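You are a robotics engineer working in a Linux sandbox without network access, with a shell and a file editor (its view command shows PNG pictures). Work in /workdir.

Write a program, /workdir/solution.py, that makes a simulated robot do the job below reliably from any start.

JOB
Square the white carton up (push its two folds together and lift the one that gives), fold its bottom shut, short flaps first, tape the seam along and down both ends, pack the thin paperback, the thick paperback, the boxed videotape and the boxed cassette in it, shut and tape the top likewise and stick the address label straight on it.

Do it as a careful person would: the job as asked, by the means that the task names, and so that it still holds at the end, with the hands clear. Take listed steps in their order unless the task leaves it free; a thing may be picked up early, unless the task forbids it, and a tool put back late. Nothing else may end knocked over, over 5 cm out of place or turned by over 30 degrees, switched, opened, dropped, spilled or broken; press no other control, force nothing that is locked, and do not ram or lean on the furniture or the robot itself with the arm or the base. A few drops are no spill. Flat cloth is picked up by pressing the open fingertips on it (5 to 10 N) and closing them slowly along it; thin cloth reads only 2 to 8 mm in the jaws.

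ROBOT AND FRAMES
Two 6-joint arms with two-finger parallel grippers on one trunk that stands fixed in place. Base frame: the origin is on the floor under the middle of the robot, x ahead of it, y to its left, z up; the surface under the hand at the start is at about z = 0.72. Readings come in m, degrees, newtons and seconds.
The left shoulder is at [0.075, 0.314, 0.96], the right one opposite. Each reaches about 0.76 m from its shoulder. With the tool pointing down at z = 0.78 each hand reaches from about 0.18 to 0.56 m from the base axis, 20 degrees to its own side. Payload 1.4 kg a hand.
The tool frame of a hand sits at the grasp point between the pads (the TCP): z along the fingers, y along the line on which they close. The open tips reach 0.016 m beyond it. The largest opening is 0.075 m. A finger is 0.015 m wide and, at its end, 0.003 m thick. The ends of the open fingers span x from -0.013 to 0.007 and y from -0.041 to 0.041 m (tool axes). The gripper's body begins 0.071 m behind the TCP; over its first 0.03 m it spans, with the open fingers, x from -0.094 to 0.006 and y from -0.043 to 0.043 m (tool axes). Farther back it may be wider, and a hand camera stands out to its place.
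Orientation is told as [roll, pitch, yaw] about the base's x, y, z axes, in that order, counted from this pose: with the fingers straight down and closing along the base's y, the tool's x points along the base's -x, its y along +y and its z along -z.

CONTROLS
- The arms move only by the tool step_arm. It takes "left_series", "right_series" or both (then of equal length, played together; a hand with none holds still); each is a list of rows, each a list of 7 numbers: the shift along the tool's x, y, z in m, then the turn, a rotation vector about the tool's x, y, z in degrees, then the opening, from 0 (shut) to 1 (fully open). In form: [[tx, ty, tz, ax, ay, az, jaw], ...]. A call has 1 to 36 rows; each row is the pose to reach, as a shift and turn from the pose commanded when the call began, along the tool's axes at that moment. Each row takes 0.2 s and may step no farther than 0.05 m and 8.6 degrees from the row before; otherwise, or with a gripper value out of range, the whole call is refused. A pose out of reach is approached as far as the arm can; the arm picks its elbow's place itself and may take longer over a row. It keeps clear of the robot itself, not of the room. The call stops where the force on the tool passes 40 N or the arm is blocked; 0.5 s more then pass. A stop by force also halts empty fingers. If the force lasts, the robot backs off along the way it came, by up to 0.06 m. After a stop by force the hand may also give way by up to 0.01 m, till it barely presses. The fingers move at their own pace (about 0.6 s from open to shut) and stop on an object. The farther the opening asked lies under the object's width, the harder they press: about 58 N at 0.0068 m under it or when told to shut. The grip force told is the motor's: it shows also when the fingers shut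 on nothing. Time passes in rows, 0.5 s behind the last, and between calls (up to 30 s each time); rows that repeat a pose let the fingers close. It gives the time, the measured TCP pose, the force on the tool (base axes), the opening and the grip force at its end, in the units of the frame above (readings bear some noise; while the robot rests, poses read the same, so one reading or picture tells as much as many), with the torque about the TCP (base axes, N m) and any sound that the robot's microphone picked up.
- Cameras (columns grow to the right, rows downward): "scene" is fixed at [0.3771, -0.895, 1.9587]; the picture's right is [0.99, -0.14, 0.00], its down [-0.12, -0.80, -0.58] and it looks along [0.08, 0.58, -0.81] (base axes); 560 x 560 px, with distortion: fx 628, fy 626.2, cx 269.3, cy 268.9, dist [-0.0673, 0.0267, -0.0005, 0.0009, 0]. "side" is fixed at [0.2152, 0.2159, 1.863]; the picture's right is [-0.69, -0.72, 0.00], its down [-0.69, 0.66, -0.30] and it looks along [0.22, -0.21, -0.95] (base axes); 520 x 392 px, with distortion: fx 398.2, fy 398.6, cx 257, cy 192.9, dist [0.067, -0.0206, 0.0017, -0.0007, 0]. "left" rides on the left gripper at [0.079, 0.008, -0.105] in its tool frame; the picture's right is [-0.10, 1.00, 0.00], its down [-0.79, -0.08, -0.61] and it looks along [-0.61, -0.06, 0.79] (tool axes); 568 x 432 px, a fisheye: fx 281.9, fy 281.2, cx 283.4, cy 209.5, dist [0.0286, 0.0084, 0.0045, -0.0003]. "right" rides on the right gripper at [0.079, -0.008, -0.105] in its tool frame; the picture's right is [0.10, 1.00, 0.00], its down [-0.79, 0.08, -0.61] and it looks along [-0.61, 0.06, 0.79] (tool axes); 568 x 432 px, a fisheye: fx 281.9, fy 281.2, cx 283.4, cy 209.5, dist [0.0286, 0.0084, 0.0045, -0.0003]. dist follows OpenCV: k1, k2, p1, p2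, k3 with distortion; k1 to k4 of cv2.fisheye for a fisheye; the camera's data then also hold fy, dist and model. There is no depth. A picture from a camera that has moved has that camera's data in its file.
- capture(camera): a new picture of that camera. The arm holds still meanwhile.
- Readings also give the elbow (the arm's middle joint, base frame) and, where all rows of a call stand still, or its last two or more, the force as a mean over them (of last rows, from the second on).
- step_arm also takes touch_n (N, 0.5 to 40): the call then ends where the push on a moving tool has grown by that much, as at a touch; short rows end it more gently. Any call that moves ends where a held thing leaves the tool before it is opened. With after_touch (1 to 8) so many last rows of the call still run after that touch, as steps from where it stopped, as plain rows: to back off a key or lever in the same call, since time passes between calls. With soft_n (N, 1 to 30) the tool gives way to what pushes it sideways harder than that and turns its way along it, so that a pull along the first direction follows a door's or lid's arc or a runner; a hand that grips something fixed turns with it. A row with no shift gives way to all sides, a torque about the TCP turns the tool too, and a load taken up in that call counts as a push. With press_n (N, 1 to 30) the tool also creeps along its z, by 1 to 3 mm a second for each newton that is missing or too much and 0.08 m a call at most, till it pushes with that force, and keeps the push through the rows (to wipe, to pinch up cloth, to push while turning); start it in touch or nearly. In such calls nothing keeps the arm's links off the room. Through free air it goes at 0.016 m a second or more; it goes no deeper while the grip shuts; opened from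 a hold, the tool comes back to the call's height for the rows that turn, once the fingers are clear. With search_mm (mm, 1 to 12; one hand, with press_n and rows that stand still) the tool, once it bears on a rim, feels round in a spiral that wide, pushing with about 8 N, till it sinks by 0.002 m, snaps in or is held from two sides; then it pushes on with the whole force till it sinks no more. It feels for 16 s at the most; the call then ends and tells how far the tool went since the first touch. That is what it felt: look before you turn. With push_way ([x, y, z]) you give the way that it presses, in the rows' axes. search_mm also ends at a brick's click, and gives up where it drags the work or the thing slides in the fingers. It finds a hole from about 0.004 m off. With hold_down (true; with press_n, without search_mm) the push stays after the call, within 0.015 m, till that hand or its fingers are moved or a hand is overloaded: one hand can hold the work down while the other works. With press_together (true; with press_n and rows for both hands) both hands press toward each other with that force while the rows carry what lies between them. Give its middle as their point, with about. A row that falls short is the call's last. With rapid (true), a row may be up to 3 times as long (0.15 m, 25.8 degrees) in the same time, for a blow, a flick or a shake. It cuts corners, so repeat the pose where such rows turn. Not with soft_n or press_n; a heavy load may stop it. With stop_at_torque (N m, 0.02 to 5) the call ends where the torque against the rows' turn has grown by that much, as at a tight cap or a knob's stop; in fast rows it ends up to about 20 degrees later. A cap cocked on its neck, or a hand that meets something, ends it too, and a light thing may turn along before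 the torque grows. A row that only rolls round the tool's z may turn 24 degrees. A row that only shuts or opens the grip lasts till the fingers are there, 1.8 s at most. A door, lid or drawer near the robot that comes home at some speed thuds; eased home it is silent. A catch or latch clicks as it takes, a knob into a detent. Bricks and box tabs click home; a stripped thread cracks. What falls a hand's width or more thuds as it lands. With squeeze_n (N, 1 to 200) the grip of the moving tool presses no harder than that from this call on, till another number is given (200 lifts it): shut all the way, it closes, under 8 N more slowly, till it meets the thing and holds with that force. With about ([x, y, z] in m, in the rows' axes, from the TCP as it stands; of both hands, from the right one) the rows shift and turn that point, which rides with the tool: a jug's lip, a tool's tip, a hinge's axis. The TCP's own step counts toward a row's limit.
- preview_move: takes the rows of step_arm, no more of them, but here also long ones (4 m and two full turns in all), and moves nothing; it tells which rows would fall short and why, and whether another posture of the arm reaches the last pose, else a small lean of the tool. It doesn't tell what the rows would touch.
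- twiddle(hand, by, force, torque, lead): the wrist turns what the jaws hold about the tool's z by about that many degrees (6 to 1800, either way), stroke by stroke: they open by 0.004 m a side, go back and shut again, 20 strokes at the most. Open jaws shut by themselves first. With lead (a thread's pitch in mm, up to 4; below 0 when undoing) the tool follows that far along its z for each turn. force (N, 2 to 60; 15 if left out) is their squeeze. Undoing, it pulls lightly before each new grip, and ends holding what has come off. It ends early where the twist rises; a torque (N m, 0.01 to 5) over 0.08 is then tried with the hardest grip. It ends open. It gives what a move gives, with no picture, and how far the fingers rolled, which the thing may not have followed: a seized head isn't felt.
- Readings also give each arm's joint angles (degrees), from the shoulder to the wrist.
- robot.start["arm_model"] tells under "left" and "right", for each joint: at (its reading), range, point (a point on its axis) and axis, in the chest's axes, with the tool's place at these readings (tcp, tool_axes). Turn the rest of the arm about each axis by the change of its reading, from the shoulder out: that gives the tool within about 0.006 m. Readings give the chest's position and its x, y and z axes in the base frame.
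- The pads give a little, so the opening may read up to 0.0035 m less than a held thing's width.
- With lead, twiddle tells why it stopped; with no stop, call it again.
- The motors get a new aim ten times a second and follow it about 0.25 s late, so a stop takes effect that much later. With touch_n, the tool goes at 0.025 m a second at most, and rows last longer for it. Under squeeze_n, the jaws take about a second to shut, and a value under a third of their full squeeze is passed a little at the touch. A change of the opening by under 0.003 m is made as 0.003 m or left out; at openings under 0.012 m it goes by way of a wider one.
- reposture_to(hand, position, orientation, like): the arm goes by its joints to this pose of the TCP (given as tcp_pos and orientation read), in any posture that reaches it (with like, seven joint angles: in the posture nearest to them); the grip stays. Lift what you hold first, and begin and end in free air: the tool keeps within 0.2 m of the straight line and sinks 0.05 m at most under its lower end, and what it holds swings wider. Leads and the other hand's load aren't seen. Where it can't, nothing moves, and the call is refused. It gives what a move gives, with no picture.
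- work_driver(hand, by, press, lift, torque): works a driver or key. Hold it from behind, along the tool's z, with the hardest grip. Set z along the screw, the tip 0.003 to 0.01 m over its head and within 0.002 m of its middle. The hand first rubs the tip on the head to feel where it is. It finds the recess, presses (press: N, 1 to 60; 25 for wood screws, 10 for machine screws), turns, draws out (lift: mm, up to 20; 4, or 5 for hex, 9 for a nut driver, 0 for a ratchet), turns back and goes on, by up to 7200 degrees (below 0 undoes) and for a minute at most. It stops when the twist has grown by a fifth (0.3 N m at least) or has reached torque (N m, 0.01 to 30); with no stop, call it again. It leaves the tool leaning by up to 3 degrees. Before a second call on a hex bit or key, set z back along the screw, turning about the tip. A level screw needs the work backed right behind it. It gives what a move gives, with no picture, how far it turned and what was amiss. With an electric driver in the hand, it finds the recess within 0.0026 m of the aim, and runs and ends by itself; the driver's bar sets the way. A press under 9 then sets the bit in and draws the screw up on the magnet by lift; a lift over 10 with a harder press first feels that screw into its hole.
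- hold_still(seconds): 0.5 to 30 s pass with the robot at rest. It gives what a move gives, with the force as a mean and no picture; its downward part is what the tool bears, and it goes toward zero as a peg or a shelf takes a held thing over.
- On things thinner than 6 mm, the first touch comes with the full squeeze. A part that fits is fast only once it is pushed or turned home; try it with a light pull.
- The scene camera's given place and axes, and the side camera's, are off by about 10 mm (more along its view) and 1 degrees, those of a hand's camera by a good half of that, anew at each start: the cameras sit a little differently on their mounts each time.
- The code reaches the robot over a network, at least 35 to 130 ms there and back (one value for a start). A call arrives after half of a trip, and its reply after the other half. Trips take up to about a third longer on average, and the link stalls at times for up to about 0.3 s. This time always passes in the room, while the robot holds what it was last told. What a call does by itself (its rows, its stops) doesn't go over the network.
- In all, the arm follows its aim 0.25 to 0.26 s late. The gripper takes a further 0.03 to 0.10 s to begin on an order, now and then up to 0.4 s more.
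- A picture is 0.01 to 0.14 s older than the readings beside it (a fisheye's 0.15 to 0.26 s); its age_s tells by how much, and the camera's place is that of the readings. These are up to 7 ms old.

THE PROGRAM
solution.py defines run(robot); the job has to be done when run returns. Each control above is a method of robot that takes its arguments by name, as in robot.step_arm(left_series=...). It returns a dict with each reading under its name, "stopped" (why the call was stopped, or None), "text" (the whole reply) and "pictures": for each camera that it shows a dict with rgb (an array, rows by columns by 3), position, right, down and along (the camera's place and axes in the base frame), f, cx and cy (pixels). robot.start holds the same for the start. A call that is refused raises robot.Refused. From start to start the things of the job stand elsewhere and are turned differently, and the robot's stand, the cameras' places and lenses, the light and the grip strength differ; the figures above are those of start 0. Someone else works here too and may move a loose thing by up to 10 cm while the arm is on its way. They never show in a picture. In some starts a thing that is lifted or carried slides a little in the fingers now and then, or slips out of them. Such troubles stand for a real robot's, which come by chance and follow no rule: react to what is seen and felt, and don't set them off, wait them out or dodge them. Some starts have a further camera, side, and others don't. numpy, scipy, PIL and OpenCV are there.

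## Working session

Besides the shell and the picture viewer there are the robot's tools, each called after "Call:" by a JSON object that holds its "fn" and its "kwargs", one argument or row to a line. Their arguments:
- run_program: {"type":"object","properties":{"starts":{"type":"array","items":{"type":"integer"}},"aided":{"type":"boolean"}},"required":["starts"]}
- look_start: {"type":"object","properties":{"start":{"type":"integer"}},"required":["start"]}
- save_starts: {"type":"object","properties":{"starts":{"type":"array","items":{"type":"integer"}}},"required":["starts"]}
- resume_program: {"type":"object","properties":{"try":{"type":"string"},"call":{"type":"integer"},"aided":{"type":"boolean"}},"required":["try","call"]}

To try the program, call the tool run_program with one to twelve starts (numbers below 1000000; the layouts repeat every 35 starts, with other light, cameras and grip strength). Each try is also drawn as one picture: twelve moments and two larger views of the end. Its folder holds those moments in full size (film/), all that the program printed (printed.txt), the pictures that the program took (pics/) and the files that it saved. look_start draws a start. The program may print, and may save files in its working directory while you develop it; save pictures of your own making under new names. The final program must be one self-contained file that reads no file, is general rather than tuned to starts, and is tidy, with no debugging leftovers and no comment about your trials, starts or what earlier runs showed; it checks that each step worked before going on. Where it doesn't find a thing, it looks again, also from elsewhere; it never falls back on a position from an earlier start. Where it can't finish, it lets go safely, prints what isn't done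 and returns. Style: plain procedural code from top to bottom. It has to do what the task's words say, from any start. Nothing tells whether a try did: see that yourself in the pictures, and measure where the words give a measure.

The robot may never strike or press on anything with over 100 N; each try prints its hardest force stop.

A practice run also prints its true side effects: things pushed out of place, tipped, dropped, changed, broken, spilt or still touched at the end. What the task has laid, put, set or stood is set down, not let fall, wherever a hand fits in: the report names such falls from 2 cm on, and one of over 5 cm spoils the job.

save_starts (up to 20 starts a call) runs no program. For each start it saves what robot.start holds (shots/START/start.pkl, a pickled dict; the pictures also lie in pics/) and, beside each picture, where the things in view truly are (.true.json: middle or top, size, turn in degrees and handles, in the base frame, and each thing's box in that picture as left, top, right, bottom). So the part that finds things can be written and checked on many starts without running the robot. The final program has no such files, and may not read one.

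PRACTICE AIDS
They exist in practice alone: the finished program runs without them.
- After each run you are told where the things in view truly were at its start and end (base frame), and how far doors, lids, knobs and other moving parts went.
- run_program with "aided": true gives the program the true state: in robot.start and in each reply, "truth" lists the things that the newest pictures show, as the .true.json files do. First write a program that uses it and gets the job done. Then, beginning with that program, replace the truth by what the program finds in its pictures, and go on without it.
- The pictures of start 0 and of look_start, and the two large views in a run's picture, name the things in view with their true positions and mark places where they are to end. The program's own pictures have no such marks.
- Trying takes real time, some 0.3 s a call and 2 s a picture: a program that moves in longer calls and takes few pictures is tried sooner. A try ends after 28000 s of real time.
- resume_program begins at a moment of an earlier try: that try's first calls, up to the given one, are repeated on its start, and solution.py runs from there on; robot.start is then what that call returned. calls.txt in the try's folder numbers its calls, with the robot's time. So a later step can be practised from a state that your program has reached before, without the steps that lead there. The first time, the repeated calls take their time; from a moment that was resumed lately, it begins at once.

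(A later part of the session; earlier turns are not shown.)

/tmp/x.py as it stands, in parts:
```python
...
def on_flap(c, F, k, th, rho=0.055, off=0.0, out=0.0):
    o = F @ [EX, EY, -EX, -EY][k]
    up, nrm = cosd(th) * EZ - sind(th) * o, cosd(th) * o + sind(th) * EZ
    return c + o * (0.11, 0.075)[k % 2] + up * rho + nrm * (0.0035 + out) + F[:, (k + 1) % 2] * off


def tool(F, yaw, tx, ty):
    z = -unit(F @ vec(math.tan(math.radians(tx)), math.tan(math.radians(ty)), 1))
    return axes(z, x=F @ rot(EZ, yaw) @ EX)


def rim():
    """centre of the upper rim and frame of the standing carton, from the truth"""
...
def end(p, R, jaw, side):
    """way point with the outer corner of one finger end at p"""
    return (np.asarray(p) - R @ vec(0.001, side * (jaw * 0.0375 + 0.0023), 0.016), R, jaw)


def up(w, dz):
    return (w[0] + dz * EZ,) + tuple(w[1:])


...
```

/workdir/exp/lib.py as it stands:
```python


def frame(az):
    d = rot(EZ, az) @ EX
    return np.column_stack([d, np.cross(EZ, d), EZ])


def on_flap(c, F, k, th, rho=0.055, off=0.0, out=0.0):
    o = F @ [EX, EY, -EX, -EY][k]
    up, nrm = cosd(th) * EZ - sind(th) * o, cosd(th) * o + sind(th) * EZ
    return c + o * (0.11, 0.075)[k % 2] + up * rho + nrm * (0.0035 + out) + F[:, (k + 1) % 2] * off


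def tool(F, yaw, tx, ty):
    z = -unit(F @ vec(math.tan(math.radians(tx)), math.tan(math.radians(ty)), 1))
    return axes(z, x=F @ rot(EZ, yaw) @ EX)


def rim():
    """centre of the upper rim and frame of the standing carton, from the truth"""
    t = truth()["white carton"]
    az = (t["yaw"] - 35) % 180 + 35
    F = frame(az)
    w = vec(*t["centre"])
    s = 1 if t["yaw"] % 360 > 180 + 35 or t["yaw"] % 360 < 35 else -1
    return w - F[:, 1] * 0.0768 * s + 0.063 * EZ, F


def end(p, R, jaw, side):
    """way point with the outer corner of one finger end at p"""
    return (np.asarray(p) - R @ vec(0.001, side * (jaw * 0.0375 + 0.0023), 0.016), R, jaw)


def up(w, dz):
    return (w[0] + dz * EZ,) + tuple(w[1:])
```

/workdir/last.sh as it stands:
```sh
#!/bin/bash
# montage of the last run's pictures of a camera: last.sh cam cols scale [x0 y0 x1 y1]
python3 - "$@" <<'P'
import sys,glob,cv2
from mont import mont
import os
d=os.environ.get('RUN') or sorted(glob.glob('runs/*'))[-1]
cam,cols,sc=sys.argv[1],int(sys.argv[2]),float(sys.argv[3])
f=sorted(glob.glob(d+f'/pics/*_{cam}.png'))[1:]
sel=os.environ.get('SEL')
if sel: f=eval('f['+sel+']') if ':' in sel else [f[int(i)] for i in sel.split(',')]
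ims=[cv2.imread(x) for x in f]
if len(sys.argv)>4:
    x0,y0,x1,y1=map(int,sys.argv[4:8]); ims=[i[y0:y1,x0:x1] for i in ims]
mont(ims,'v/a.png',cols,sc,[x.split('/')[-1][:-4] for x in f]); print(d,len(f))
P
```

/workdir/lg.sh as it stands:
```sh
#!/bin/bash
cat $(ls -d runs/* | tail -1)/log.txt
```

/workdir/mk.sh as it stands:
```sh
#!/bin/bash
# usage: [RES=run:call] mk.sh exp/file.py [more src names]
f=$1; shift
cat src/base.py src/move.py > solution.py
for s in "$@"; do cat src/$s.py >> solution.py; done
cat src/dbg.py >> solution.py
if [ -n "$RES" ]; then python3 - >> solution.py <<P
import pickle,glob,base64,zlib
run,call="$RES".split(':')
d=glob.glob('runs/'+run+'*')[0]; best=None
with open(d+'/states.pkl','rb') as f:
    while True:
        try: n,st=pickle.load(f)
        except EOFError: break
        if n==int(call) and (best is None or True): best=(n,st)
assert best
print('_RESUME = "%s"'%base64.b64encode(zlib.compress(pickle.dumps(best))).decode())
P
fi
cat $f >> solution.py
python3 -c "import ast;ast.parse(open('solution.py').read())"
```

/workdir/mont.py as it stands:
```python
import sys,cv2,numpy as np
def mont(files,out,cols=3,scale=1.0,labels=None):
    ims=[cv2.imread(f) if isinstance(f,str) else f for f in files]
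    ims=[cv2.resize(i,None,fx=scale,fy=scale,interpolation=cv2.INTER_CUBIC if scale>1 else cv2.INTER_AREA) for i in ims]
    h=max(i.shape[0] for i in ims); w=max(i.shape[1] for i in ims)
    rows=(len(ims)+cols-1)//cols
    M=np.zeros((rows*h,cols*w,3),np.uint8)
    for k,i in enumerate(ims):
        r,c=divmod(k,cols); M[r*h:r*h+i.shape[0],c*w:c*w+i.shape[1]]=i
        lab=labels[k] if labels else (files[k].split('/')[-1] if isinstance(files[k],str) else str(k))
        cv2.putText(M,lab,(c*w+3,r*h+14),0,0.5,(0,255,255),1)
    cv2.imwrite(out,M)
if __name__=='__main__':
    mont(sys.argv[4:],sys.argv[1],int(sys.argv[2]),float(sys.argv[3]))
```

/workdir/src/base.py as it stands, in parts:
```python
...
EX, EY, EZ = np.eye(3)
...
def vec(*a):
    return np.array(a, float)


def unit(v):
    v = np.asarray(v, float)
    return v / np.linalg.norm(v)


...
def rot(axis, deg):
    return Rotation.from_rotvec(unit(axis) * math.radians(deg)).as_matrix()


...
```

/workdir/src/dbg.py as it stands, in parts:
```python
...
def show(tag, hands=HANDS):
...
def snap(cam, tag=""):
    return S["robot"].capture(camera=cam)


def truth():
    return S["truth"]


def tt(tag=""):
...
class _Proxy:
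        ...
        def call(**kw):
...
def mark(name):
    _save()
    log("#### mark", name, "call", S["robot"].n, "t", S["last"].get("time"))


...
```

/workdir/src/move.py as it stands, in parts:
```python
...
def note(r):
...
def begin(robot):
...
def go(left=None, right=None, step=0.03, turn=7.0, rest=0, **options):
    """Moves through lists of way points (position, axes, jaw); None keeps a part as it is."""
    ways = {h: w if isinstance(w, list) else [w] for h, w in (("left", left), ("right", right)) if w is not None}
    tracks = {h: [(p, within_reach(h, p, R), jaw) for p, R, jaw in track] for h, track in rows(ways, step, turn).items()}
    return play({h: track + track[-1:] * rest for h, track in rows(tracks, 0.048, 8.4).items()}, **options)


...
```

Call:
{"fn": "resume_program", "kwargs": {
  "try": "030_start9",
  "call": 44,
  "aided": true
}}

```text
start 9: the program ran to its end; ended at 69 s after 26 calls; force stops 0; side effects: post carton left bottom is still touched; post carton right bottom is still touched; picture: runs/036_start9/film.png
truly, at the start (base frame, m): white carton middle [0.495, 0.045, 0.722], turned -90.0 degrees; thin paperback middle [0.639, 0.417, 0.782], turned -132.0 degrees; white carton inside top [0.437, 0.045, 0.798], turned -90.0 degrees; thick paperback middle [0.601, 0.375, 0.783], turned -132.0 degrees; boxed videotape middle [0.561, 0.331, 0.78], turned -132.0 degrees; boxed cassette middle [0.525, 0.292, 0.763], turned -132.0 degrees; address label middle [0.445, -0.448, 0.803], turned -90.0 degrees; white carton back bottom flap middle [0.393, -0.105, 0.731], turned to 0.0 degrees (shut 90.0, open 0.0); white carton front bottom flap middle [0.393, 0.045, 0.722], turned to 0.0 degrees (shut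 90.0, open 0.0); white carton left bottom flap middle [0.397, 0.08, 0.728], turned to 0.0 degrees (shut 90.0, open 0.0); white carton back wall middle [0.494, -0.105, 0.731], turned to 178.0 degrees (shut 90.0, open 0.0); white carton left wall middle [0.495, 0.08, 0.728], turned to 2.0 degrees (shut 90.0, open 0.0); white carton back top flap middle [0.596, -0.105, 0.731], turned to 0.0 degrees (shut 90.0, open 0.0); white carton front top flap middle [0.596, 0.045, 0.722], turned to 0.0 degrees (shut 90.0, open 0.0); white carton left top flap middle [0.592, 0.08, 0.728], turned to 0.0 degrees (shut 90.0, open 0.0); blue tape gun middle [0.508, -0.306, 0.757], turned 2.0 degrees
truly, at the end (base frame, m): white carton middle [0.352, -0.072, 0.859], turned -25.0 degrees; thin paperback middle [0.639, 0.417, 0.782], turned -132.0 degrees; white carton inside top [0.383, -0.004, 0.919], turned -25.0 degrees; thick paperback middle [0.601, 0.375, 0.783], turned -132.0 degrees; boxed videotape middle [0.561, 0.331, 0.78], turned -132.0 degrees; boxed cassette middle [0.525, 0.292, 0.763], turned -132.0 degrees; address label middle [0.445, -0.448, 0.803], turned -90.0 degrees; white carton left bottom flap middle [0.317, 0.01, 0.958], turned to 5.2 degrees (shut 90.0, open 0.0); white carton right bottom flap middle [0.51, -0.073, 0.957], turned to 18.8 degrees (shut 90.0, open 0.0); white carton back bottom flap middle [0.483, 0.01, 0.965], turned to -9.2 degrees (shut 90.0, open 0.0); white carton front bottom flap middle [0.35, -0.076, 0.96], turned to -0.9 degrees (shut 90.0, open 0.0); white carton left wall middle [0.316, 0.016, 0.861], turned to 55.6 degrees (shut 90.0, open 0.0); white carton back wall middle [0.482, 0.008, 0.864], turned to 124.4 degrees (shut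 90.0, open 0.0); white carton right wall middle [0.518, -0.08, 0.861], turned to 55.6 degrees (shut 90.0, open 0.0); white carton left top flap middle [0.318, 0.02, 0.764], turned to 0.0 degrees (shut 90.0, open 0.0); white carton front top flap middle [0.354, -0.067, 0.758], turned to 2.3 degrees (shut 90.0, open 0.0)
truly, parts that move: white carton back bottom flap turns from 90 (shut) to 0 (open) degrees: 0 at the start, -10.2 to 0 on the way, -9.2 at the end; white carton front bottom flap turns from 90 (shut) to 0 (open) degrees: 0 at the start, -0.9 to 0.2 on the way, -0.9 at the end; white carton left bottom flap turns from 90 (shut) to 0 (open) degrees: 0 at the start, 0 to 11.3 on the way, 5.2 at the end; white carton back wall turns from 90 (shut) to 0 (open) degrees: 178 at the start, 93.4 to 178 on the way, 124.4 at the end; white carton left wall turns from 90 (shut) to 0 (open) degrees: 2 at the start, 2 to 86.6 on the way, 55.6 at the end; white carton back top flap turns from 90 (shut) to 0 (open) degrees: 0 at the start, 0 to 0 on the way, 0 at the end; white carton front top flap turns from 90 (shut) to 0 (open) degrees: 0 at the start, 0 to 2.3 on the way, 2.3 at the end; white carton left top flap turns from 90 (shut) to 0 (open) degrees: 0 at the start, 0 to 0 on the way, 0 at the end
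```

```bash
cd /workdir; ./lg.sh | cut -c1-150; ./last.sh scene 4 1.2 200 120 420 360
```

```text
[ready] t=61.2 
   l p=[0.3283 0.0959 0.9768] err=[-5.  2. -5.] rerr=[ 1.  2. -1.] F=[-0.4  0.9  1.7] w=0.0 q=[ 28. -21. 138.  10.  68. -15.]
   r p=[ 0.4783 -0.1051  0.9892] err=[-1. -2. -8.] rerr=[-1.  2. -1.] F=[8.5 2.4 2.1] w=0.0746 q=[24. 34. 58. 67. 86. -9.]
   T ready t=61.2: C[0.386, -0.049, 0.859] yaw -54.0 tilt 90; bb=-3.6 bf=0.2 bl=-0 br=0 tl=0 tr=0 wb=93.4 wl=86.6 wr=86.6
   T 0 t=62.0: C[0.381, -0.043, 0.859] yaw -54.0 tilt 90; bb=-3.6 bf=0.2 bl=1.5 br=2.8 tl=0 tr=0 wb=94.5 wl=85.5 wr=85.5
     [array([118.,  38.,  44.]), array([-74.,  28.,  53.])]
   T 5 t=62.9: C[0.381, -0.046, 0.859] yaw -53.0 tilt 90; bb=-3.6 bf=0.2 bl=3.2 br=4 tl=0 tr=0 wb=94.5 wl=85.5 wr=85.5
     [array([114.,  37.,  45.]), array([-73.,  27.,  53.])]
   T 10 t=64.0: C[0.382, -0.049, 0.859] yaw -52.0 tilt 90; bb=-3.6 bf=0.2 bl=4.6 br=6 tl=0 tr=0 wb=94.5 wl=85.5 wr=85.5
     [array([111.,  36.,  43.]), array([-72.,  26.,  54.])]
   T 15 t=65.0: C[0.382, -0.051, 0.86] yaw -52.0 tilt 90; bb=-3.6 bf=0.2 bl=6.8 br=8.2 tl=0 tr=0 wb=94.5 wl=85.5 wr=85.5
     [array([108.,  37.,  41.]), array([-70.,  26.,  54.])]
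   T 22 t=65.9: C[0.383, -0.053, 0.86] yaw -51.0 tilt 90; bb=-3.6 bf=0.2 bl=9.4 br=11.4 tl=0 tr=0 wb=95.5 wl=84.5 wr=84.5
     [array([104.,  38.,  38.]), array([-68.,  25.,  53.])]
   T 30 t=66.8: C[0.384, -0.054, 0.86] yaw -50.0 tilt 90; bb=-3.6 bf=0.2 bl=11.3 br=15.8 tl=0 tr=0 wb=98.2 wl=81.8 wr=81.8
     [array([100.,  37.,  32.]), array([-67.,  25.,  51.])]
   T 38 t=67.8: C[0.372, -0.062, 0.858] yaw -37.0 tilt 84; bb=-7.4 bf=-0.3 bl=6.6 br=24 tf=1.5 tl=0 wb=112.1 wl=67.9 wr=67.9
     [array([94., 38., 29.]), array([-60.,  24.,  50.])]
   T 45 t=68.8: C[0.353, -0.071, 0.859] yaw -26.0 tilt 88; bb=-9.5 bf=-0.9 bl=5.5 br=19.6 tf=2.3 tl=0 wb=123.8 wl=56.2 wr=56.2
     [array([86., 37., 30.]), array([-51.,  19.,  50.])]
runs/036_start9 7
```

View /workdir/v/a.png

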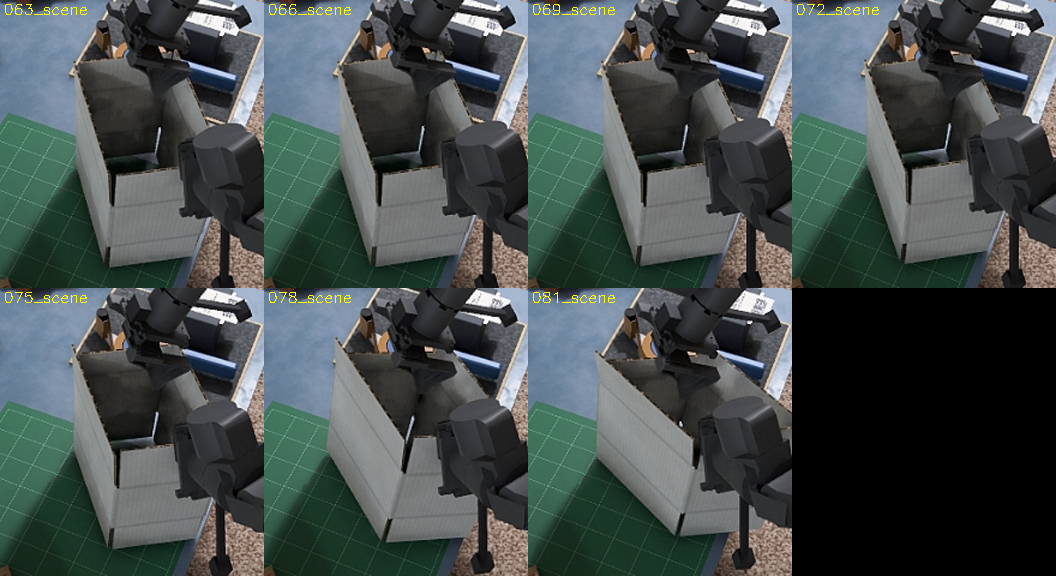

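```bash
cd /workdir; cat > exp/e9.py <<'E'


def run(robot):
    robot = begin(robot)
    snap("side")
    c, F = rim(); d, m = F[:, 0], F[:, 1]
    RL, RR = tool(F, 0, 58, 0), tool(F, 90, 0, 24)
    s = 1 if RR[:, 1] @ d < 0 else -1
    L = lambda th, rho=0.05, out=0.0, off=0.0: end(on_flap(c, F, 0, th, rho, off, out), RL, 0, 0)
    fork = lambda th, lean, jaw, rho=0.045: end(on_flap(c, F, 2, th, rho, 0.025, -0.0018), rot(m, lean) @ RR, jaw, 0)
    Rt = lambda th, lean, jaw, rho=0.045: end(on_flap(c, F, 2, th, rho, 0.025, 0.0023), rot(m, lean) @ RR, jaw, s)
    go(left=up(L(0, out=0.06), 0.04), right=[fork(0, 0, 0.7, 0.095), fork(0, 0, 0.7), fork(0, 0, 0.09)], rest=1)
    show("ready"); snap("right"); tt("ready")
    go(right=[fork(th, th + 6, 0.09) for th in (10, 20, 30, 40, 50)], step=0.015, turn=5)
    show("fork"); snap("side"); tt("fork")
    go(right=[Rt(52, 52, 0.3), Rt(55, 48, 0.55), Rt(60, 42, 0.8), Rt(68, 32, 0.9), Rt(78, 20, 0.9), Rt(90, 10, 0.9), Rt(102, 0, 0.9)], step=0.012, turn=5)
    show("flap2"); snap("side"); tt("flap2")
    go(left=[L(0, 0.06, out=0.02)] + [L(th, rho) for th, rho in ((10, .06), (25, .06), (40, .055), (55, .05), (70, .045), (85, .04), (102, .038))], step=0.015)
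    show("short"); snap("side"); tt("short")
    plug = lambda z, jaw=1: end(c + m * 0.028 + z * EZ, RR, jaw, 0)
    go(right=[Rt(78, 0, 1, 0.05), plug(0.012), plug(-0.025)], step=0.012)
    show("plug"); snap("side"); tt("plug")
    L3 = lambda th, rho=0.05, out=0.0: end(on_flap(c, F, 3, th, rho, 0.075, out), RL, 0, 0)
    go(left=[end(c + d * 0.11 + 0.03 * EZ, RL, 0, 0), end(c + d * 0.15 + 0.06 * EZ, RL, 0, 0), end(c + d * 0.15 - m * 0.1 + 0.06 * EZ, RL, 0, 0), L3(0, out=0.025)])
    show("around"); snap("side"); tt("around")
    go(left=[L3(th) for th in (15, 30, 45, 60, 75, 92)], step=0.015)
    show("long1"); snap("side"); tt("long1")
    R2 = tool(F, 90, -10, 45)
    R1 = lambda th, rho=0.055, out=0.0: end(on_flap(c, F, 1, th, rho, -0.03, out), R2, 0, 0)
    go(right=[plug(0.0), plug(0.03, 0.5), plug(0.095, 0), up(R1(0, out=0.03), 0.04), R1(0, out=0.03)])
    show("around2"); snap("side"); tt("around2")
    go(right=[R1(th) for th in (15, 30, 45, 60, 75, 90, 93)], step=0.015)
    show("long2"); snap("side"); tt("long2")
    note(robot.hold_still(seconds=3))
    go(left=[L3(60), L3(30), L3(30, out=0.03)], right=[R1(60), R1(30), R1(30, out=0.03)])
    go(left=(vec(0.28, 0.25, 1.02), None), right=(vec(0.3, -0.25, 1.02), None))
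    show("free"); snap("side"); snap("scene"); tt("free"); mark("creased")
E
cat exp/lib.py exp/e9.py > /tmp/x.py; RES=030:44 ./mk.sh /tmp/x.py
```

```text
(no output)
```

Call:
{"fn": "resume_program", "kwargs": {
  "try": "030_start9",
  "call": 44,
  "aided": true
}}

```text
start 9: the program ran to its end; ended at 92 s after 24 calls; force stops 0; side effects: post carton right bottom is still touched; picture: runs/037_start9/film.png
truly, at the start (base frame, m): white carton middle [0.495, 0.045, 0.722], turned -90.0 degrees; thin paperback middle [0.639, 0.417, 0.782], turned -132.0 degrees; white carton inside top [0.437, 0.045, 0.798], turned -90.0 degrees; thick paperback middle [0.601, 0.375, 0.783], turned -132.0 degrees; boxed videotape middle [0.561, 0.331, 0.78], turned -132.0 degrees; boxed cassette middle [0.525, 0.292, 0.763], turned -132.0 degrees; address label middle [0.445, -0.448, 0.803], turned -90.0 degrees; white carton back bottom flap middle [0.393, -0.105, 0.731], turned to 0.0 degrees (shut 90.0, open 0.0); white carton front bottom flap middle [0.393, 0.045, 0.722], turned to 0.0 degrees (shut 90.0, open 0.0); white carton left bottom flap middle [0.397, 0.08, 0.728], turned to 0.0 degrees (shut 90.0, open 0.0); white carton back wall middle [0.494, -0.105, 0.731], turned to 178.0 degrees (shut 90.0, open 0.0); white carton left wall middle [0.495, 0.08, 0.728], turned to 2.0 degrees (shut 90.0, open 0.0); white carton back top flap middle [0.596, -0.105, 0.731], turned to 0.0 degrees (shut 90.0, open 0.0); white carton front top flap middle [0.596, 0.045, 0.722], turned to 0.0 degrees (shut 90.0, open 0.0); white carton left top flap middle [0.592, 0.08, 0.728], turned to 0.0 degrees (shut 90.0, open 0.0); blue tape gun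 middle [0.508, -0.306, 0.757], turned 2.0 degrees
truly, at the end (base frame, m): white carton middle [0.236, -0.187, 0.9], turned -46.0 degrees; thin paperback middle [0.639, 0.417, 0.782], turned -132.0 degrees; white carton inside top [0.288, -0.119, 0.942], turned -46.0 degrees; thick paperback middle [0.601, 0.375, 0.783], turned -132.0 degrees; boxed videotape middle [0.561, 0.331, 0.78], turned -132.0 degrees; boxed cassette middle [0.525, 0.292, 0.763], turned -132.0 degrees; address label middle [0.445, -0.448, 0.803], turned -90.0 degrees; white carton right bottom flap middle [0.372, -0.202, 1.019], turned to -22.1 degrees (shut 90.0, open 0.0); white carton front bottom flap middle [0.219, -0.162, 0.995], turned to -16.2 degrees (shut 90.0, open 0.0); white carton right wall middle [0.373, -0.222, 0.925], turned to 82.6 degrees (shut 90.0, open 0.0); white carton back bottom flap middle [0.358, -0.065, 0.977], turned to -10.2 degrees (shut 90.0, open 0.0); white carton right top flap middle [0.382, -0.254, 0.834], turned to -1.2 degrees (shut 90.0, open 0.0); white carton back wall middle [0.362, -0.102, 0.883], turned to 97.4 degrees (shut 90.0, open 0.0); white carton front top flap middle [0.241, -0.224, 0.806], turned to -9.1 degrees (shut 90.0, open 0.0); white carton left bottom flap middle [0.221, -0.042, 0.951], turned to 12.2 degrees (shut 90.0, open 0.0); white carton left wall middle [0.226, -0.067, 0.858], turned to 82.6 degrees (shut 90.0, open 0.0)
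truly, parts that move: white carton back bottom flap turns from 90 (shut) to 0 (open) degrees: 0 at the start, -21.4 to 0 on the way, -10.2 at the end; white carton front bottom flap turns from 90 (shut) to 0 (open) degrees: 0 at the start, -21.6 to 0.2 on the way, -16.2 at the end; white carton left bottom flap turns from 90 (shut) to 0 (open) degrees: 0 at the start, 0 to 33.2 on the way, 12.2 at the end; white carton back wall turns from 90 (shut) to 0 (open) degrees: 178 at the start, 93.1 to 178 on the way, 97.4 at the end; white carton left wall turns from 90 (shut) to 0 (open) degrees: 2 at the start, 2 to 86.9 on the way, 82.6 at the end; white carton back top flap turns from 90 (shut) to 0 (open) degrees: 0 at the start, -4.8 to 6.9 on the way, 4.4 at the end; white carton front top flap turns from 90 (shut) to 0 (open) degrees: 0 at the start, -22.5 to 1.6 on the way, -9.1 at the end; white carton left top flap turns from 90 (shut) to 0 (open) degrees: 0 at the start, 0 to 21.9 on the way, 7.8 at the end
```

```bash
cd /workdir; ./lg.sh | cut -c1-150; ./last.sh side 5 1.0 170 60 390 280
```

```text
[ready] t=62.0 
   l p=[0.3384 0.1501 1.0178] err=[-0.  3. -4.] rerr=[0. 1. 0.] F=[2.1 0.1 1.6] w=0.0 q=[ 15. -25. 131.  24.  58. -23.]
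   r p=[ 0.4899 -0.1138  0.9744] err=[ 1. -2. -8.] rerr=[-1.  2. -1.] F=[ 6.   2.3 -0.1] w=0.0076 q=[ 23.  34.  61.  63.  85. -11.]
   T ready t=62.0: C[0.385, -0.048, 0.859] yaw -54.0 tilt 90; bb=-3.6 bf=0.2 bl=-0 br=0.9 tf=1.6 tr=0 wb=93.8 wl=86.2 wr=86.2
[fork] t=65.1 
   l p=[0.3383 0.1501 1.0177] err=[-0.  3. -4.] rerr=[0. 1. 0.] F=[ 3.  -0.1  1.8] w=0.0 q=[ 15. -25. 131.  24.  58. -23.]
   r p=[ 0.4618 -0.0702  0.9575] err=[ 1.  4. -3.] rerr=[ 1.  1. -0.] F=[-1.4 -1.3  3.6] w=0.0073 q=[ 47.  34.  83.  39. 144. -13.]
   T fork t=65.1: C[0.371, -0.039, 0.859] yaw -50.0 tilt 90; bb=-3.6 bf=0.2 bl=-0 br=44.6 tb=0.3 tf=0.9 tr=0 wb=93.1 wl=86.9 wr=86.9
[flap2] t=68.3 
   l p=[0.3382 0.15   1.0176] err=[-0.  3. -4.] rerr=[0. 1. 0.] F=[ 1.5 -0.4  0.9] w=0.0 q=[ 15. -25. 131.  24.  58. -23.]
   r p=[ 0.4495 -0.0504  0.9317] err=[ 9. -5. -2.] rerr=[-2. -2. -1.] F=[5.9 2.  5. ] w=0.0673 q=[34. 30. 78. 48. 92. -2.]
   T flap2 t=68.3: C[0.354, -0.015, 0.859] yaw -50.0 tilt 90; bb=-3.6 bf=0.2 bl=-0 br=18.7 tb=0.5 tf=0.9 tr=0 wb=96.9 wl=83.1 wr=83.1
[short] t=72.0 
   l p=[0.4072 0.0529 0.9527] err=[  9. -12.  26.] rerr=[-5. -4. -1.] F=[-6.3  4.5 17.4] w=0.0 q=[ 28.   0. 133. -15.  66. -13.]
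   r p=[ 0.4514 -0.0519  0.9319] err=[11. -7. -1.] rerr=[-2. -2. -1.] F=[ 1.9 -2.4  0.5] w=0.0677 q=[33. 30. 78. 48. 92. -2.]
   T short t=72.0: C[0.333, -0.01, 0.859] yaw -36.0 tilt 90; bb=-19.7 bf=-7.9 bl=12.1 br=18.6 tb=-0.7 tr=0 wb=139.9 wl=40.1 wr=40.1
[plug] t=74.2 
   l p=[0.4137 0.0571 0.9518] err=[16. -8. 25.] rerr=[-3. -6.  0.] F=[-1.4  4.1 11. ] w=0.0 q=[ 27.   0. 133. -16.  68. -14.]
   r p=[ 0.4334 -0.0282  0.9275] err=[12. -5. 15.] rerr=[-1. -3. -1.] F=[-2.1 -3.4 28.4] w=0.0749 q=[37. 29. 82. 44. 94.  1.]
   T plug t=74.2: C[0.34, 0.017, 0.858] yaw -36.0 tilt 90; bb=-19.2 bf=-11.6 bl=14 br=22.8 tb=6.9 tr=-4 wb=147.7 wl=32.3 wr=32.3
[around] t=77.1 
   l p=[0.473  0.1304 0.9783] err=[-7.  2. -3.] rerr=[-1.  1. -1.] F=[-7.   3.4  2.7] w=0.0 q=[ 12.   8. 111.  12.  54. -25.]
   r p=[ 0.4436 -0.0134  0.9297] err=[23. 10. 18.] rerr=[ 2. -5. -2.] F=[-1.  -1.3 22.2] w=0.0749 q=[38. 29. 82. 40. 92.  2.]
   T around t=77.1: C[0.372, 0.047, 0.855] yaw -51.0 tilt 88; bb=-16.3 bf=-11.8 bl=10.3 br=24.9 tf=-22.5 tr=5.2 wb=120.3 wl=59.7 wr=59.7
[long1] t=79.3 
   l p=[0.4308 0.0776 0.9546] err=[14. -4. 22.] rerr=[-2. -5. -0.] F=[-3.6  5.3 14.1] w=0.0 q=[ 23.   2. 130. -11.  64. -18.]
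   r p=[ 0.4417 -0.0143  0.9296] err=[21.  9. 18.] rerr=[ 2. -5. -1.] F=[-2.1 -2.  22.6] w=0.0749 q=[38. 29. 82. 40. 92.  1.]
   T long1 t=79.3: C[0.354, 0.037, 0.855] yaw -38.0 tilt 88; bb=-18.7 bf=-13.5 bl=16.8 br=20 tb=-4.8 tr=-1.8 wb=144 wl=36 wr=36
[around2] t=82.2 
   l p=[0.4152 0.0774 0.9373] err=[-1. -5.  4.] rerr=[-2. -0. -1.] F=[-4.   0.8  4.4] w=0.0 q=[ 23.   2. 130.  -8.  62. -17.]
   r p=[ 0.3738 -0.1013  0.9882] err=[ 3. -2. -1.] rerr=[-1.  2. -3.] F=[ 1.5 -0.7  6.7] w=0.004 q=[ 27.  -6. 117.  27.  78.   2.]
   T around2 t=82.2: C[0.323, -0.019, 0.868] yaw -52.0 tilt 94; bb=-17.7 bf=-19 bl=33.1 br=-32 tb=4.4 tl=21.9 wb=124 wl=56 wr=56
[long2] t=84.7 
   l p=[0.4176 0.0771 0.939 ] err=[ 1. -5.  6.] rerr=[-2. -0. -0.] F=[-0.7 -2.   2.8] w=0.0 q=[ 23.   2. 130.  -9.  63. -16.]
   r p=[ 0.4591 -0.0274  0.9592] err=[17. 20. 25.] rerr=[ 6. -4. -0.] F=[-0.7  0.3 10.9] w=0.0036 q=[ 29.  14. 107.   7.  76.   5.]
   T long2 t=84.7: C[0.365, 0.018, 0.86] yaw -20.0 tilt 102; bb=-21.4 bf=-21.6 bl=23.7 br=-35.3 tf=-16.9 tl=18.9 wb=154.6 wl=25.4 wr=25.4
[free] t=91.8 
   l p=[0.2877 0.2531 1.0198] err=[ 8.  3. -0.] rerr=[ 0. -0.  2.] F=[ 0.8 -0.8 -2.5] w=0.0 q=[-16. -34. 131.  52.  38. -53.]
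   r p=[ 0.3057 -0.2507  1.0181] err=[ 6. -1. -2.] rerr=[-1.  1. -2.] F=[ 0.1  1.2 -4.2] w=0.002 q=[ -5. -27. 123.  51.  59. -25.]
   T free t=91.8: C[0.236, -0.187, 0.9] yaw -46.0 tilt 99; bb=-10.2 bf=-16.2 bl=12.2 br=-22.1 tf=-9.1 tr=-1.2 wb=97.4 wl=82.6 wr=82.6
#### mark creased call 68 t 91.8
runs/037_start9 10
```

View /workdir/v/a.png

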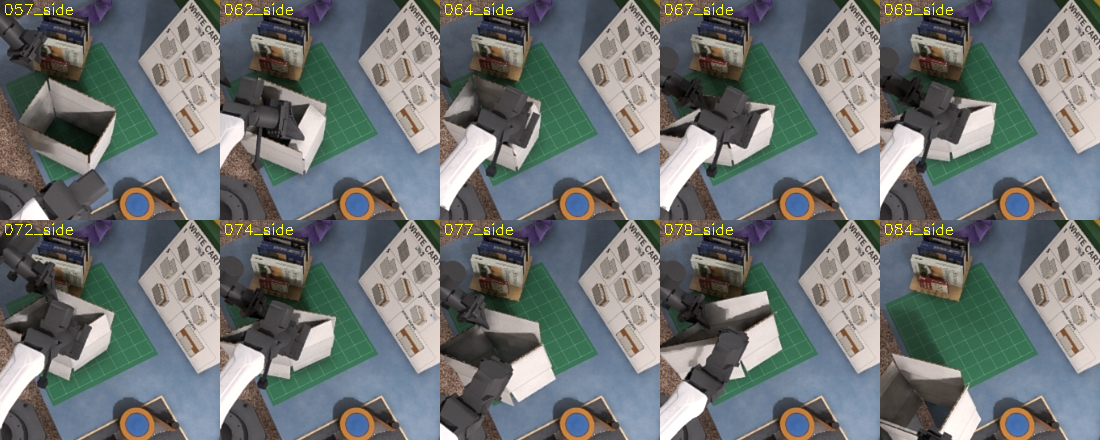

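```bash
cd /workdir; python3 - <<'E'
s=open('exp/e9.py').read()
a=s.index('    go(left=up(L(0, out=0.06)'); b=s.index('    plug = lambda')
s=s[:a]+'''    go(left=[up(L(0, 0.062, out=0.04), 0.03), L(0, 0.062, out=0.012), L(0, 0.062, out=0.012)], right=[fork(0, 0, 0.7, 0.095), fork(0, 0, 0.7, 0.048), fork(0, 0, 0.09, 0.048)], rest=1)
    tt("ready")
    go(right=[fork(th, th + 6, 0.09, 0.048) for th in (10, 20, 30, 40, 52)], left=[L(0, 0.062, out=o) for o in (0.01, 0.008, 0.004, 0, -0.005)], step=0.015, turn=5)
    tt("fork")
    go(right=[Rt(58, 54, 0.3), Rt(64, 48, 0.55), Rt(70, 42, 0.8)], left=[L(th, 0.062) for th in (12, 17, 21)], step=0.012, turn=5)
    tt("open")
    go(right=[Rt(78, 32, 0.9), Rt(85, 20, 0.9), Rt(92, 10, 0.9), Rt(96, 0, 0.9)], left=[L(th, 0.062) for th in (24, 27, 30, 33)], step=0.012, turn=5)
    show("flap2"); tt("flap2")
    go(left=[L(th, rho) for th, rho in ((45, .06), (58, .055), (70, .05), (85, .045), (102, .04))], step=0.015)
    show("short"); tt("short")
    if abs(truth()["white carton left wall"]["now"] - 90) > 8: return
'''+s[b:]
s=s.replace('show("around"); snap("side"); ','').replace('show("around2"); snap("side"); ','')
open('exp/e9.py','w').write(s)
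E
cat exp/lib.py exp/e9.py > /tmp/x.py; RES=030:44 ./mk.sh /tmp/x.py
```

```text
(no output)
```

Call:
{"fn": "resume_program", "kwargs": {
  "try": "030_start9",
  "call": 44,
  "aided": true
}}

```text
start 9: the program ran to its end; ended at 68 s after 6 calls; force stops 0; side effects: post carton left bottom is still touched; post carton right bottom is still touched; picture: runs/038_start9/film.png
truly, at the start (base frame, m): white carton middle [0.495, 0.045, 0.722], turned -90.0 degrees; thin paperback middle [0.639, 0.417, 0.782], turned -132.0 degrees; white carton inside top [0.437, 0.045, 0.798], turned -90.0 degrees; thick paperback middle [0.601, 0.375, 0.783], turned -132.0 degrees; boxed videotape middle [0.561, 0.331, 0.78], turned -132.0 degrees; boxed cassette middle [0.525, 0.292, 0.763], turned -132.0 degrees; address label middle [0.445, -0.448, 0.803], turned -90.0 degrees; white carton back bottom flap middle [0.393, -0.105, 0.731], turned to 0.0 degrees (shut 90.0, open 0.0); white carton front bottom flap middle [0.393, 0.045, 0.722], turned to 0.0 degrees (shut 90.0, open 0.0); white carton left bottom flap middle [0.397, 0.08, 0.728], turned to 0.0 degrees (shut 90.0, open 0.0); white carton back wall middle [0.494, -0.105, 0.731], turned to 178.0 degrees (shut 90.0, open 0.0); white carton left wall middle [0.495, 0.08, 0.728], turned to 2.0 degrees (shut 90.0, open 0.0); white carton back top flap middle [0.596, -0.105, 0.731], turned to 0.0 degrees (shut 90.0, open 0.0); white carton front top flap middle [0.596, 0.045, 0.722], turned to 0.0 degrees (shut 90.0, open 0.0); white carton left top flap middle [0.592, 0.08, 0.728], turned to 0.0 degrees (shut 90.0, open 0.0); blue tape gun middle [0.508, -0.306, 0.757], turned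 2.0 degrees
truly, at the end (base frame, m): white carton middle [0.37, -0.051, 0.859], turned -47.0 degrees; thin paperback middle [0.639, 0.417, 0.782], turned -132.0 degrees; white carton inside top [0.426, 0.002, 0.916], turned -47.0 degrees; thick paperback middle [0.601, 0.375, 0.783], turned -132.0 degrees; boxed videotape middle [0.561, 0.331, 0.78], turned -132.0 degrees; boxed cassette middle [0.525, 0.292, 0.763], turned -132.0 degrees; address label middle [0.445, -0.448, 0.803], turned -90.0 degrees; white carton left bottom flap middle [0.36, 0.069, 0.956], turned to 5.8 degrees (shut 90.0, open 0.0); white carton right bottom flap middle [0.499, -0.073, 0.949], turned to 35.2 degrees (shut 90.0, open 0.0); white carton front bottom flap middle [0.37, -0.051, 0.96], turned to 0.2 degrees (shut 90.0, open 0.0); white carton back bottom flap middle [0.501, 0.034, 0.96], turned to -4.9 degrees (shut 90.0, open 0.0); white carton right wall middle [0.511, -0.091, 0.859], turned to 79.1 degrees (shut 90.0, open 0.0); white carton left wall middle [0.358, 0.072, 0.859], turned to 79.1 degrees (shut 90.0, open 0.0); white carton back wall middle [0.499, 0.032, 0.859], turned to 100.9 degrees (shut 90.0, open 0.0); white carton right top flap middle [0.51, -0.091, 0.762], turned to 0.0 degrees (shut 90.0, open 0.0); white carton front top flap middle [0.37, -0.05, 0.758], turned to 1.3 degrees (shut 90.0, open 0.0)
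truly, parts that move: white carton back bottom flap turns from 90 (shut) to 0 (open) degrees: 0 at the start, -4.9 to 0 on the way, -4.9 at the end; white carton front bottom flap turns from 90 (shut) to 0 (open) degrees: 0 at the start, 0 to 0.2 on the way, 0.2 at the end; white carton left bottom flap turns from 90 (shut) to 0 (open) degrees: 0 at the start, 0 to 8.3 on the way, 5.8 at the end; white carton back wall turns from 90 (shut) to 0 (open) degrees: 178 at the start, 93.4 to 178 on the way, 100.9 at the end; white carton left wall turns from 90 (shut) to 0 (open) degrees: 2 at the start, 2 to 86.6 on the way, 79.1 at the end; white carton back top flap turns from 90 (shut) to 0 (open) degrees: 0 at the start, 0 to 0 on the way, 0 at the end; white carton front top flap turns from 90 (shut) to 0 (open) degrees: 0 at the start, 0 to 1.3 on the way, 1.3 at the end; white carton left top flap turns from 90 (shut) to 0 (open) degrees: 0 at the start, 0 to 0 on the way, -0 at the end
```

```bash
cd /workdir; ./lg.sh | cut -c1-150
```

```text
   T ready t=62.0: C[0.385, -0.048, 0.859] yaw -54.0 tilt 90; bb=-3.6 bf=0.2 bl=-0 br=1 tl=0 tr=0 wb=93.7 wl=86.3 wr=86.3
   T fork t=65.2: C[0.371, -0.042, 0.859] yaw -50.0 tilt 90; bb=-3.6 bf=0.2 bl=8.3 br=41.6 tl=-0 tr=0 wb=96.2 wl=83.8 wr=83.8
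   !! call 48 step_arm stopped in row 1 (left hand): the arm was blocked (hand on something outside); the commanded pose is now the measured one
   T open t=65.9: C[0.371, -0.042, 0.859] yaw -50.0 tilt 90; bb=-3.6 bf=0.2 bl=7.9 br=35.4 tl=-0 tr=0 wb=96.5 wl=83.5 wr=83.5
[flap2] t=67.1 out of reach
   l p=[0.373  0.0935 0.9827] err=[0. 0. 0.] rerr=[0. 0. 0.] F=[-3.   3.5 -0.7] w=0.0 q=[ 25. -11. 128.  11.  65. -17.]
   r p=[ 0.455  -0.061   0.9518] err=[0. 0. 0.] rerr=[0. 0. 0.] F=[2.8 1.8 2.3] w=0.068 q=[ 46.  32.  80.  44. 134.  -8.]
   T flap2 t=67.1: C[0.37, -0.051, 0.859] yaw -47.0 tilt 90; bb=-4.9 bf=0.2 bl=5.3 br=35.2 tf=1.3 tr=0 wb=100.9 wl=79.1 wr=79.1
[short] t=67.9 out of reach
   l p=[0.3736 0.0932 0.9828] err=[0. 0. 0.] rerr=[0. 0. 0.] F=[-4.7  3.5 -1.2] w=0.0 q=[ 25. -10. 128.  11.  66. -17.]
   r p=[ 0.4543 -0.0602  0.9516] err=[-1.  1. -0.] rerr=[0. 0. 0.] F=[3.2 3.7 4.4] w=0.068 q=[ 46.  32.  81.  44. 133.  -8.]
   T short t=67.9: C[0.37, -0.051, 0.859] yaw -47.0 tilt 90; bb=-4.9 bf=0.2 bl=5.8 br=35.2 tf=1.3 tr=0 wb=100.9 wl=79.1 wr=79.1
```

```bash
cd /workdir; cat > txt.sh <<'E'
#!/bin/bash
# txt.sh call... : the unusual lines of these replies in the last run
python3 - "$@" <<'P'
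import pickle,glob,sys,os
d=os.environ.get('RUN') or sorted(glob.glob('runs/*'))[-1]; seen=set()
with open(d+'/states.pkl','rb') as f:
    while True:
        try: n,st=pickle.load(f)
        except EOFError: break
        if str(n) in sys.argv[1:] and n not in seen:
            seen.add(n)
            for l in st['last']['text'].split('\n'):
                if not any(k in l[:24] for k in ('_tcp','_orien','_wrist','_width','_grasp','_joint','_elbow','chest','joints allow','time:','truth')): print(n,l[:400])
P
E
chmod +x txt.sh; ./txt.sh 48 49 50
```

```text
48 stops so far: 4, the hardest at 57 N
48 stopped in row 1 (left hand): the arm was blocked (hand on something outside); the commanded pose is now the measured one
49 left hand out of reach, approached as far as the arm can: row 3 (row 3: the arm would meet the other arm; short by 0.006 m and 0.0 degrees)
49 stops so far: 4, the hardest at 57 N
```

```bash
cd /workdir; python3 - <<'E'
s=open('exp/e9.py').read()
a=s.index('    go(left=[up(L(0, 0.062'); b=s.index('    plug = lambda')
s=s[:a]+'''    def roof(th, depth, jaw=0.6):
        R = rot(m, 40) @ RR
        return end(on_flap(c, F, 2, th, 0.075, 0.025) + unit(R[:, 2] - m * (R[:, 2] @ m)) * depth + 0.0023 * s * R[:, 1], R, jaw, s)
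    brace = lambda gap: L(0, -0.015, out=gap, off=0.025)
    go(left=[up(brace(0.04), 0.11), brace(0.03), brace(0.003)], right=[up(roof(-12, -0.01), 0.03), roof(-12, -0.01), roof(-12, 0.016)])
    tt("ready")
    go(right=[roof(th, 0.016 + th * 0.0001) for th in (0, 10, 20, 30, 42)], step=0.015, turn=5)
    tt("roof")
    go(right=[Rt(th, lean, 0.6, 0.054) for th, lean in ((52, 38), (62, 32), (72, 24), (82, 14), (92, 5), (97, 0))], step=0.012, turn=5)
    show("flap2"); tt("flap2")
    go(left=[brace(0.02), L(0, 0.06, out=0.015)] + [L(th, rho) for th, rho in ((10, .06), (22, .06), (35, .058), (47, .055), (58, .052), (70, .048), (85, .044), (102, .04))], step=0.015)
    show("short"); tt("short")
    if abs(truth()["white carton left wall"]["now"] - 90) > 8: return
'''+s[b:]
s=s.replace("Rt(78, 0, 1, 0.05)","Rt(80, 0, 0.8, 0.055)")
open('exp/e9.py','w').write(s)
E
cat exp/lib.py exp/e9.py > /tmp/x.py; RES=030:44 ./mk.sh /tmp/x.py
```

```text
(no output)
```

Call:
{"fn": "resume_program", "kwargs": {
  "try": "030_start9",
  "call": 44,
  "aided": true
}}

```text
start 9: the program ran to its end; ended at 71 s after 5 calls; force stops 0; side effects: post carton left is still touched; post carton front bottom is still touched; picture: runs/039_start9/film.png
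truly, at the start (base frame, m): white carton middle [0.495, 0.045, 0.722], turned -90.0 degrees; thin paperback middle [0.639, 0.417, 0.782], turned -132.0 degrees; white carton inside top [0.437, 0.045, 0.798], turned -90.0 degrees; thick paperback middle [0.601, 0.375, 0.783], turned -132.0 degrees; boxed videotape middle [0.561, 0.331, 0.78], turned -132.0 degrees; boxed cassette middle [0.525, 0.292, 0.763], turned -132.0 degrees; address label middle [0.445, -0.448, 0.803], turned -90.0 degrees; white carton back bottom flap middle [0.393, -0.105, 0.731], turned to 0.0 degrees (shut 90.0, open 0.0); white carton front bottom flap middle [0.393, 0.045, 0.722], turned to 0.0 degrees (shut 90.0, open 0.0); white carton left bottom flap middle [0.397, 0.08, 0.728], turned to 0.0 degrees (shut 90.0, open 0.0); white carton back wall middle [0.494, -0.105, 0.731], turned to 178.0 degrees (shut 90.0, open 0.0); white carton left wall middle [0.495, 0.08, 0.728], turned to 2.0 degrees (shut 90.0, open 0.0); white carton back top flap middle [0.596, -0.105, 0.731], turned to 0.0 degrees (shut 90.0, open 0.0); white carton front top flap middle [0.596, 0.045, 0.722], turned to 0.0 degrees (shut 90.0, open 0.0); white carton left top flap middle [0.592, 0.08, 0.728], turned to 0.0 degrees (shut 90.0, open 0.0); blue tape gun middle [0.508, -0.306, 0.757], turned 2.0 degrees
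truly, at the end (base frame, m): white carton middle [0.495, -0.011, 0.859], turned -23.0 degrees; thin paperback middle [0.639, 0.417, 0.782], turned -132.0 degrees; white carton inside top [0.525, 0.06, 0.916], turned -23.0 degrees; thick paperback middle [0.601, 0.375, 0.783], turned -132.0 degrees; boxed videotape middle [0.561, 0.331, 0.78], turned -132.0 degrees; boxed cassette middle [0.525, 0.292, 0.763], turned -132.0 degrees; address label middle [0.445, -0.448, 0.803], turned -90.0 degrees; white carton left bottom flap middle [0.439, 0.095, 0.956], turned to 1.5 degrees (shut 90.0, open 0.0); white carton front bottom flap middle [0.496, -0.01, 0.96], turned to 1.7 degrees (shut 90.0, open 0.0); white carton left wall middle [0.438, 0.096, 0.859], turned to 76.5 degrees (shut 90.0, open 0.0); white carton left top flap middle [0.438, 0.095, 0.762], turned to 0.0 degrees (shut 90.0, open 0.0); white carton front top flap middle [0.495, -0.012, 0.758], turned to -1.0 degrees (shut 90.0, open 0.0); white carton back bottom flap middle [0.587, 0.115, 0.96], turned to -3.6 degrees (shut 90.0, open 0.0); white carton back wall middle [0.586, 0.113, 0.859], turned to 103.5 degrees (shut 90.0, open 0.0); white carton right bottom flap middle [0.643, 0.006, 0.956], turned to 0.0 degrees (shut 90.0, open 0.0); white carton right wall middle [0.643, 0.007, 0.859], turned to 76.5 degrees (shut 90.0, open 0.0)
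truly, parts that move: white carton back bottom flap turns from 90 (shut) to 0 (open) degrees: 0 at the start, -3.6 to 0 on the way, -3.6 at the end; white carton front bottom flap turns from 90 (shut) to 0 (open) degrees: 0 at the start, 0 to 6.9 on the way, 1.7 at the end; white carton left bottom flap turns from 90 (shut) to 0 (open) degrees: 0 at the start, -0.8 to 1.5 on the way, 1.5 at the end; white carton back wall turns from 90 (shut) to 0 (open) degrees: 178 at the start, 93.4 to 178 on the way, 103.5 at the end; white carton left wall turns from 90 (shut) to 0 (open) degrees: 2 at the start, 2 to 86.6 on the way, 76.5 at the end; white carton back top flap turns from 90 (shut) to 0 (open) degrees: 0 at the start, 0 to 0 on the way, 0 at the end; white carton front top flap turns from 90 (shut) to 0 (open) degrees: 0 at the start, -1.4 to 0 on the way, -1 at the end; white carton left top flap turns from 90 (shut) to 0 (open) degrees: 0 at the start, 0 to 0 on the way, 0 at the end
```

```bash
cd /workdir; ./lg.sh | cut -c1-150
```

```text
   T ready t=62.0: C[0.463, -0.034, 0.859] yaw -32.0 tilt 90; bb=-3.6 bf=3.1 bl=-0 br=0 tf=-1.3 tl=0 wb=96.5 wl=83.5 wr=83.5
   T roof t=64.0: C[0.447, 0.012, 0.859] yaw -31.0 tilt 90; bb=-3.6 bf=6.9 bl=-0.1 br=0 tf=-1.4 tl=0 wb=112 wl=68 wr=68
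[flap2] t=66.5 
   l p=[0.3486 0.0875 0.9125] err=[-3.  1. -4.] rerr=[ 0.  1. -0.] F=[-3.   1.2  0. ] w=0.0 q=[ 28.  -9. 146. -12.  68. -15.]
   r p=[ 0.4431 -0.0509  0.9295] err=[ 2. -4. -7.] rerr=[-2.  1. -1.] F=[6.6 4.5 0.5] w=0.0449 q=[33. 30. 78. 49. 90. -2.]
   T flap2 t=66.5: C[0.451, 0.017, 0.859] yaw -28.0 tilt 90; bb=-3.6 bf=1.5 bl=-0.8 br=0 tf=-1 tl=0 wb=114.9 wl=65.1 wr=65.1
[short] t=70.5 
   l p=[0.3959 0.0655 0.9227] err=[-3.  2. -4.] rerr=[ 0.  1. -0.] F=[-0.3  0.5  2.3] w=0.0 q=[ 27.   2. 133.  -9.  67. -15.]
   r p=[ 0.4421 -0.0482  0.9303] err=[ 1. -1. -6.] rerr=[-1.  1. -0.] F=[ 0.2 -0.8 -1.2] w=0.0449 q=[33. 30. 78. 49. 89. -2.]
   T short t=70.5: C[0.495, -0.011, 0.859] yaw -23.0 tilt 90; bb=-3.6 bf=1.7 bl=1.5 br=0 tf=-1 tl=0 wb=103.5 wl=76.5 wr=76.5
```

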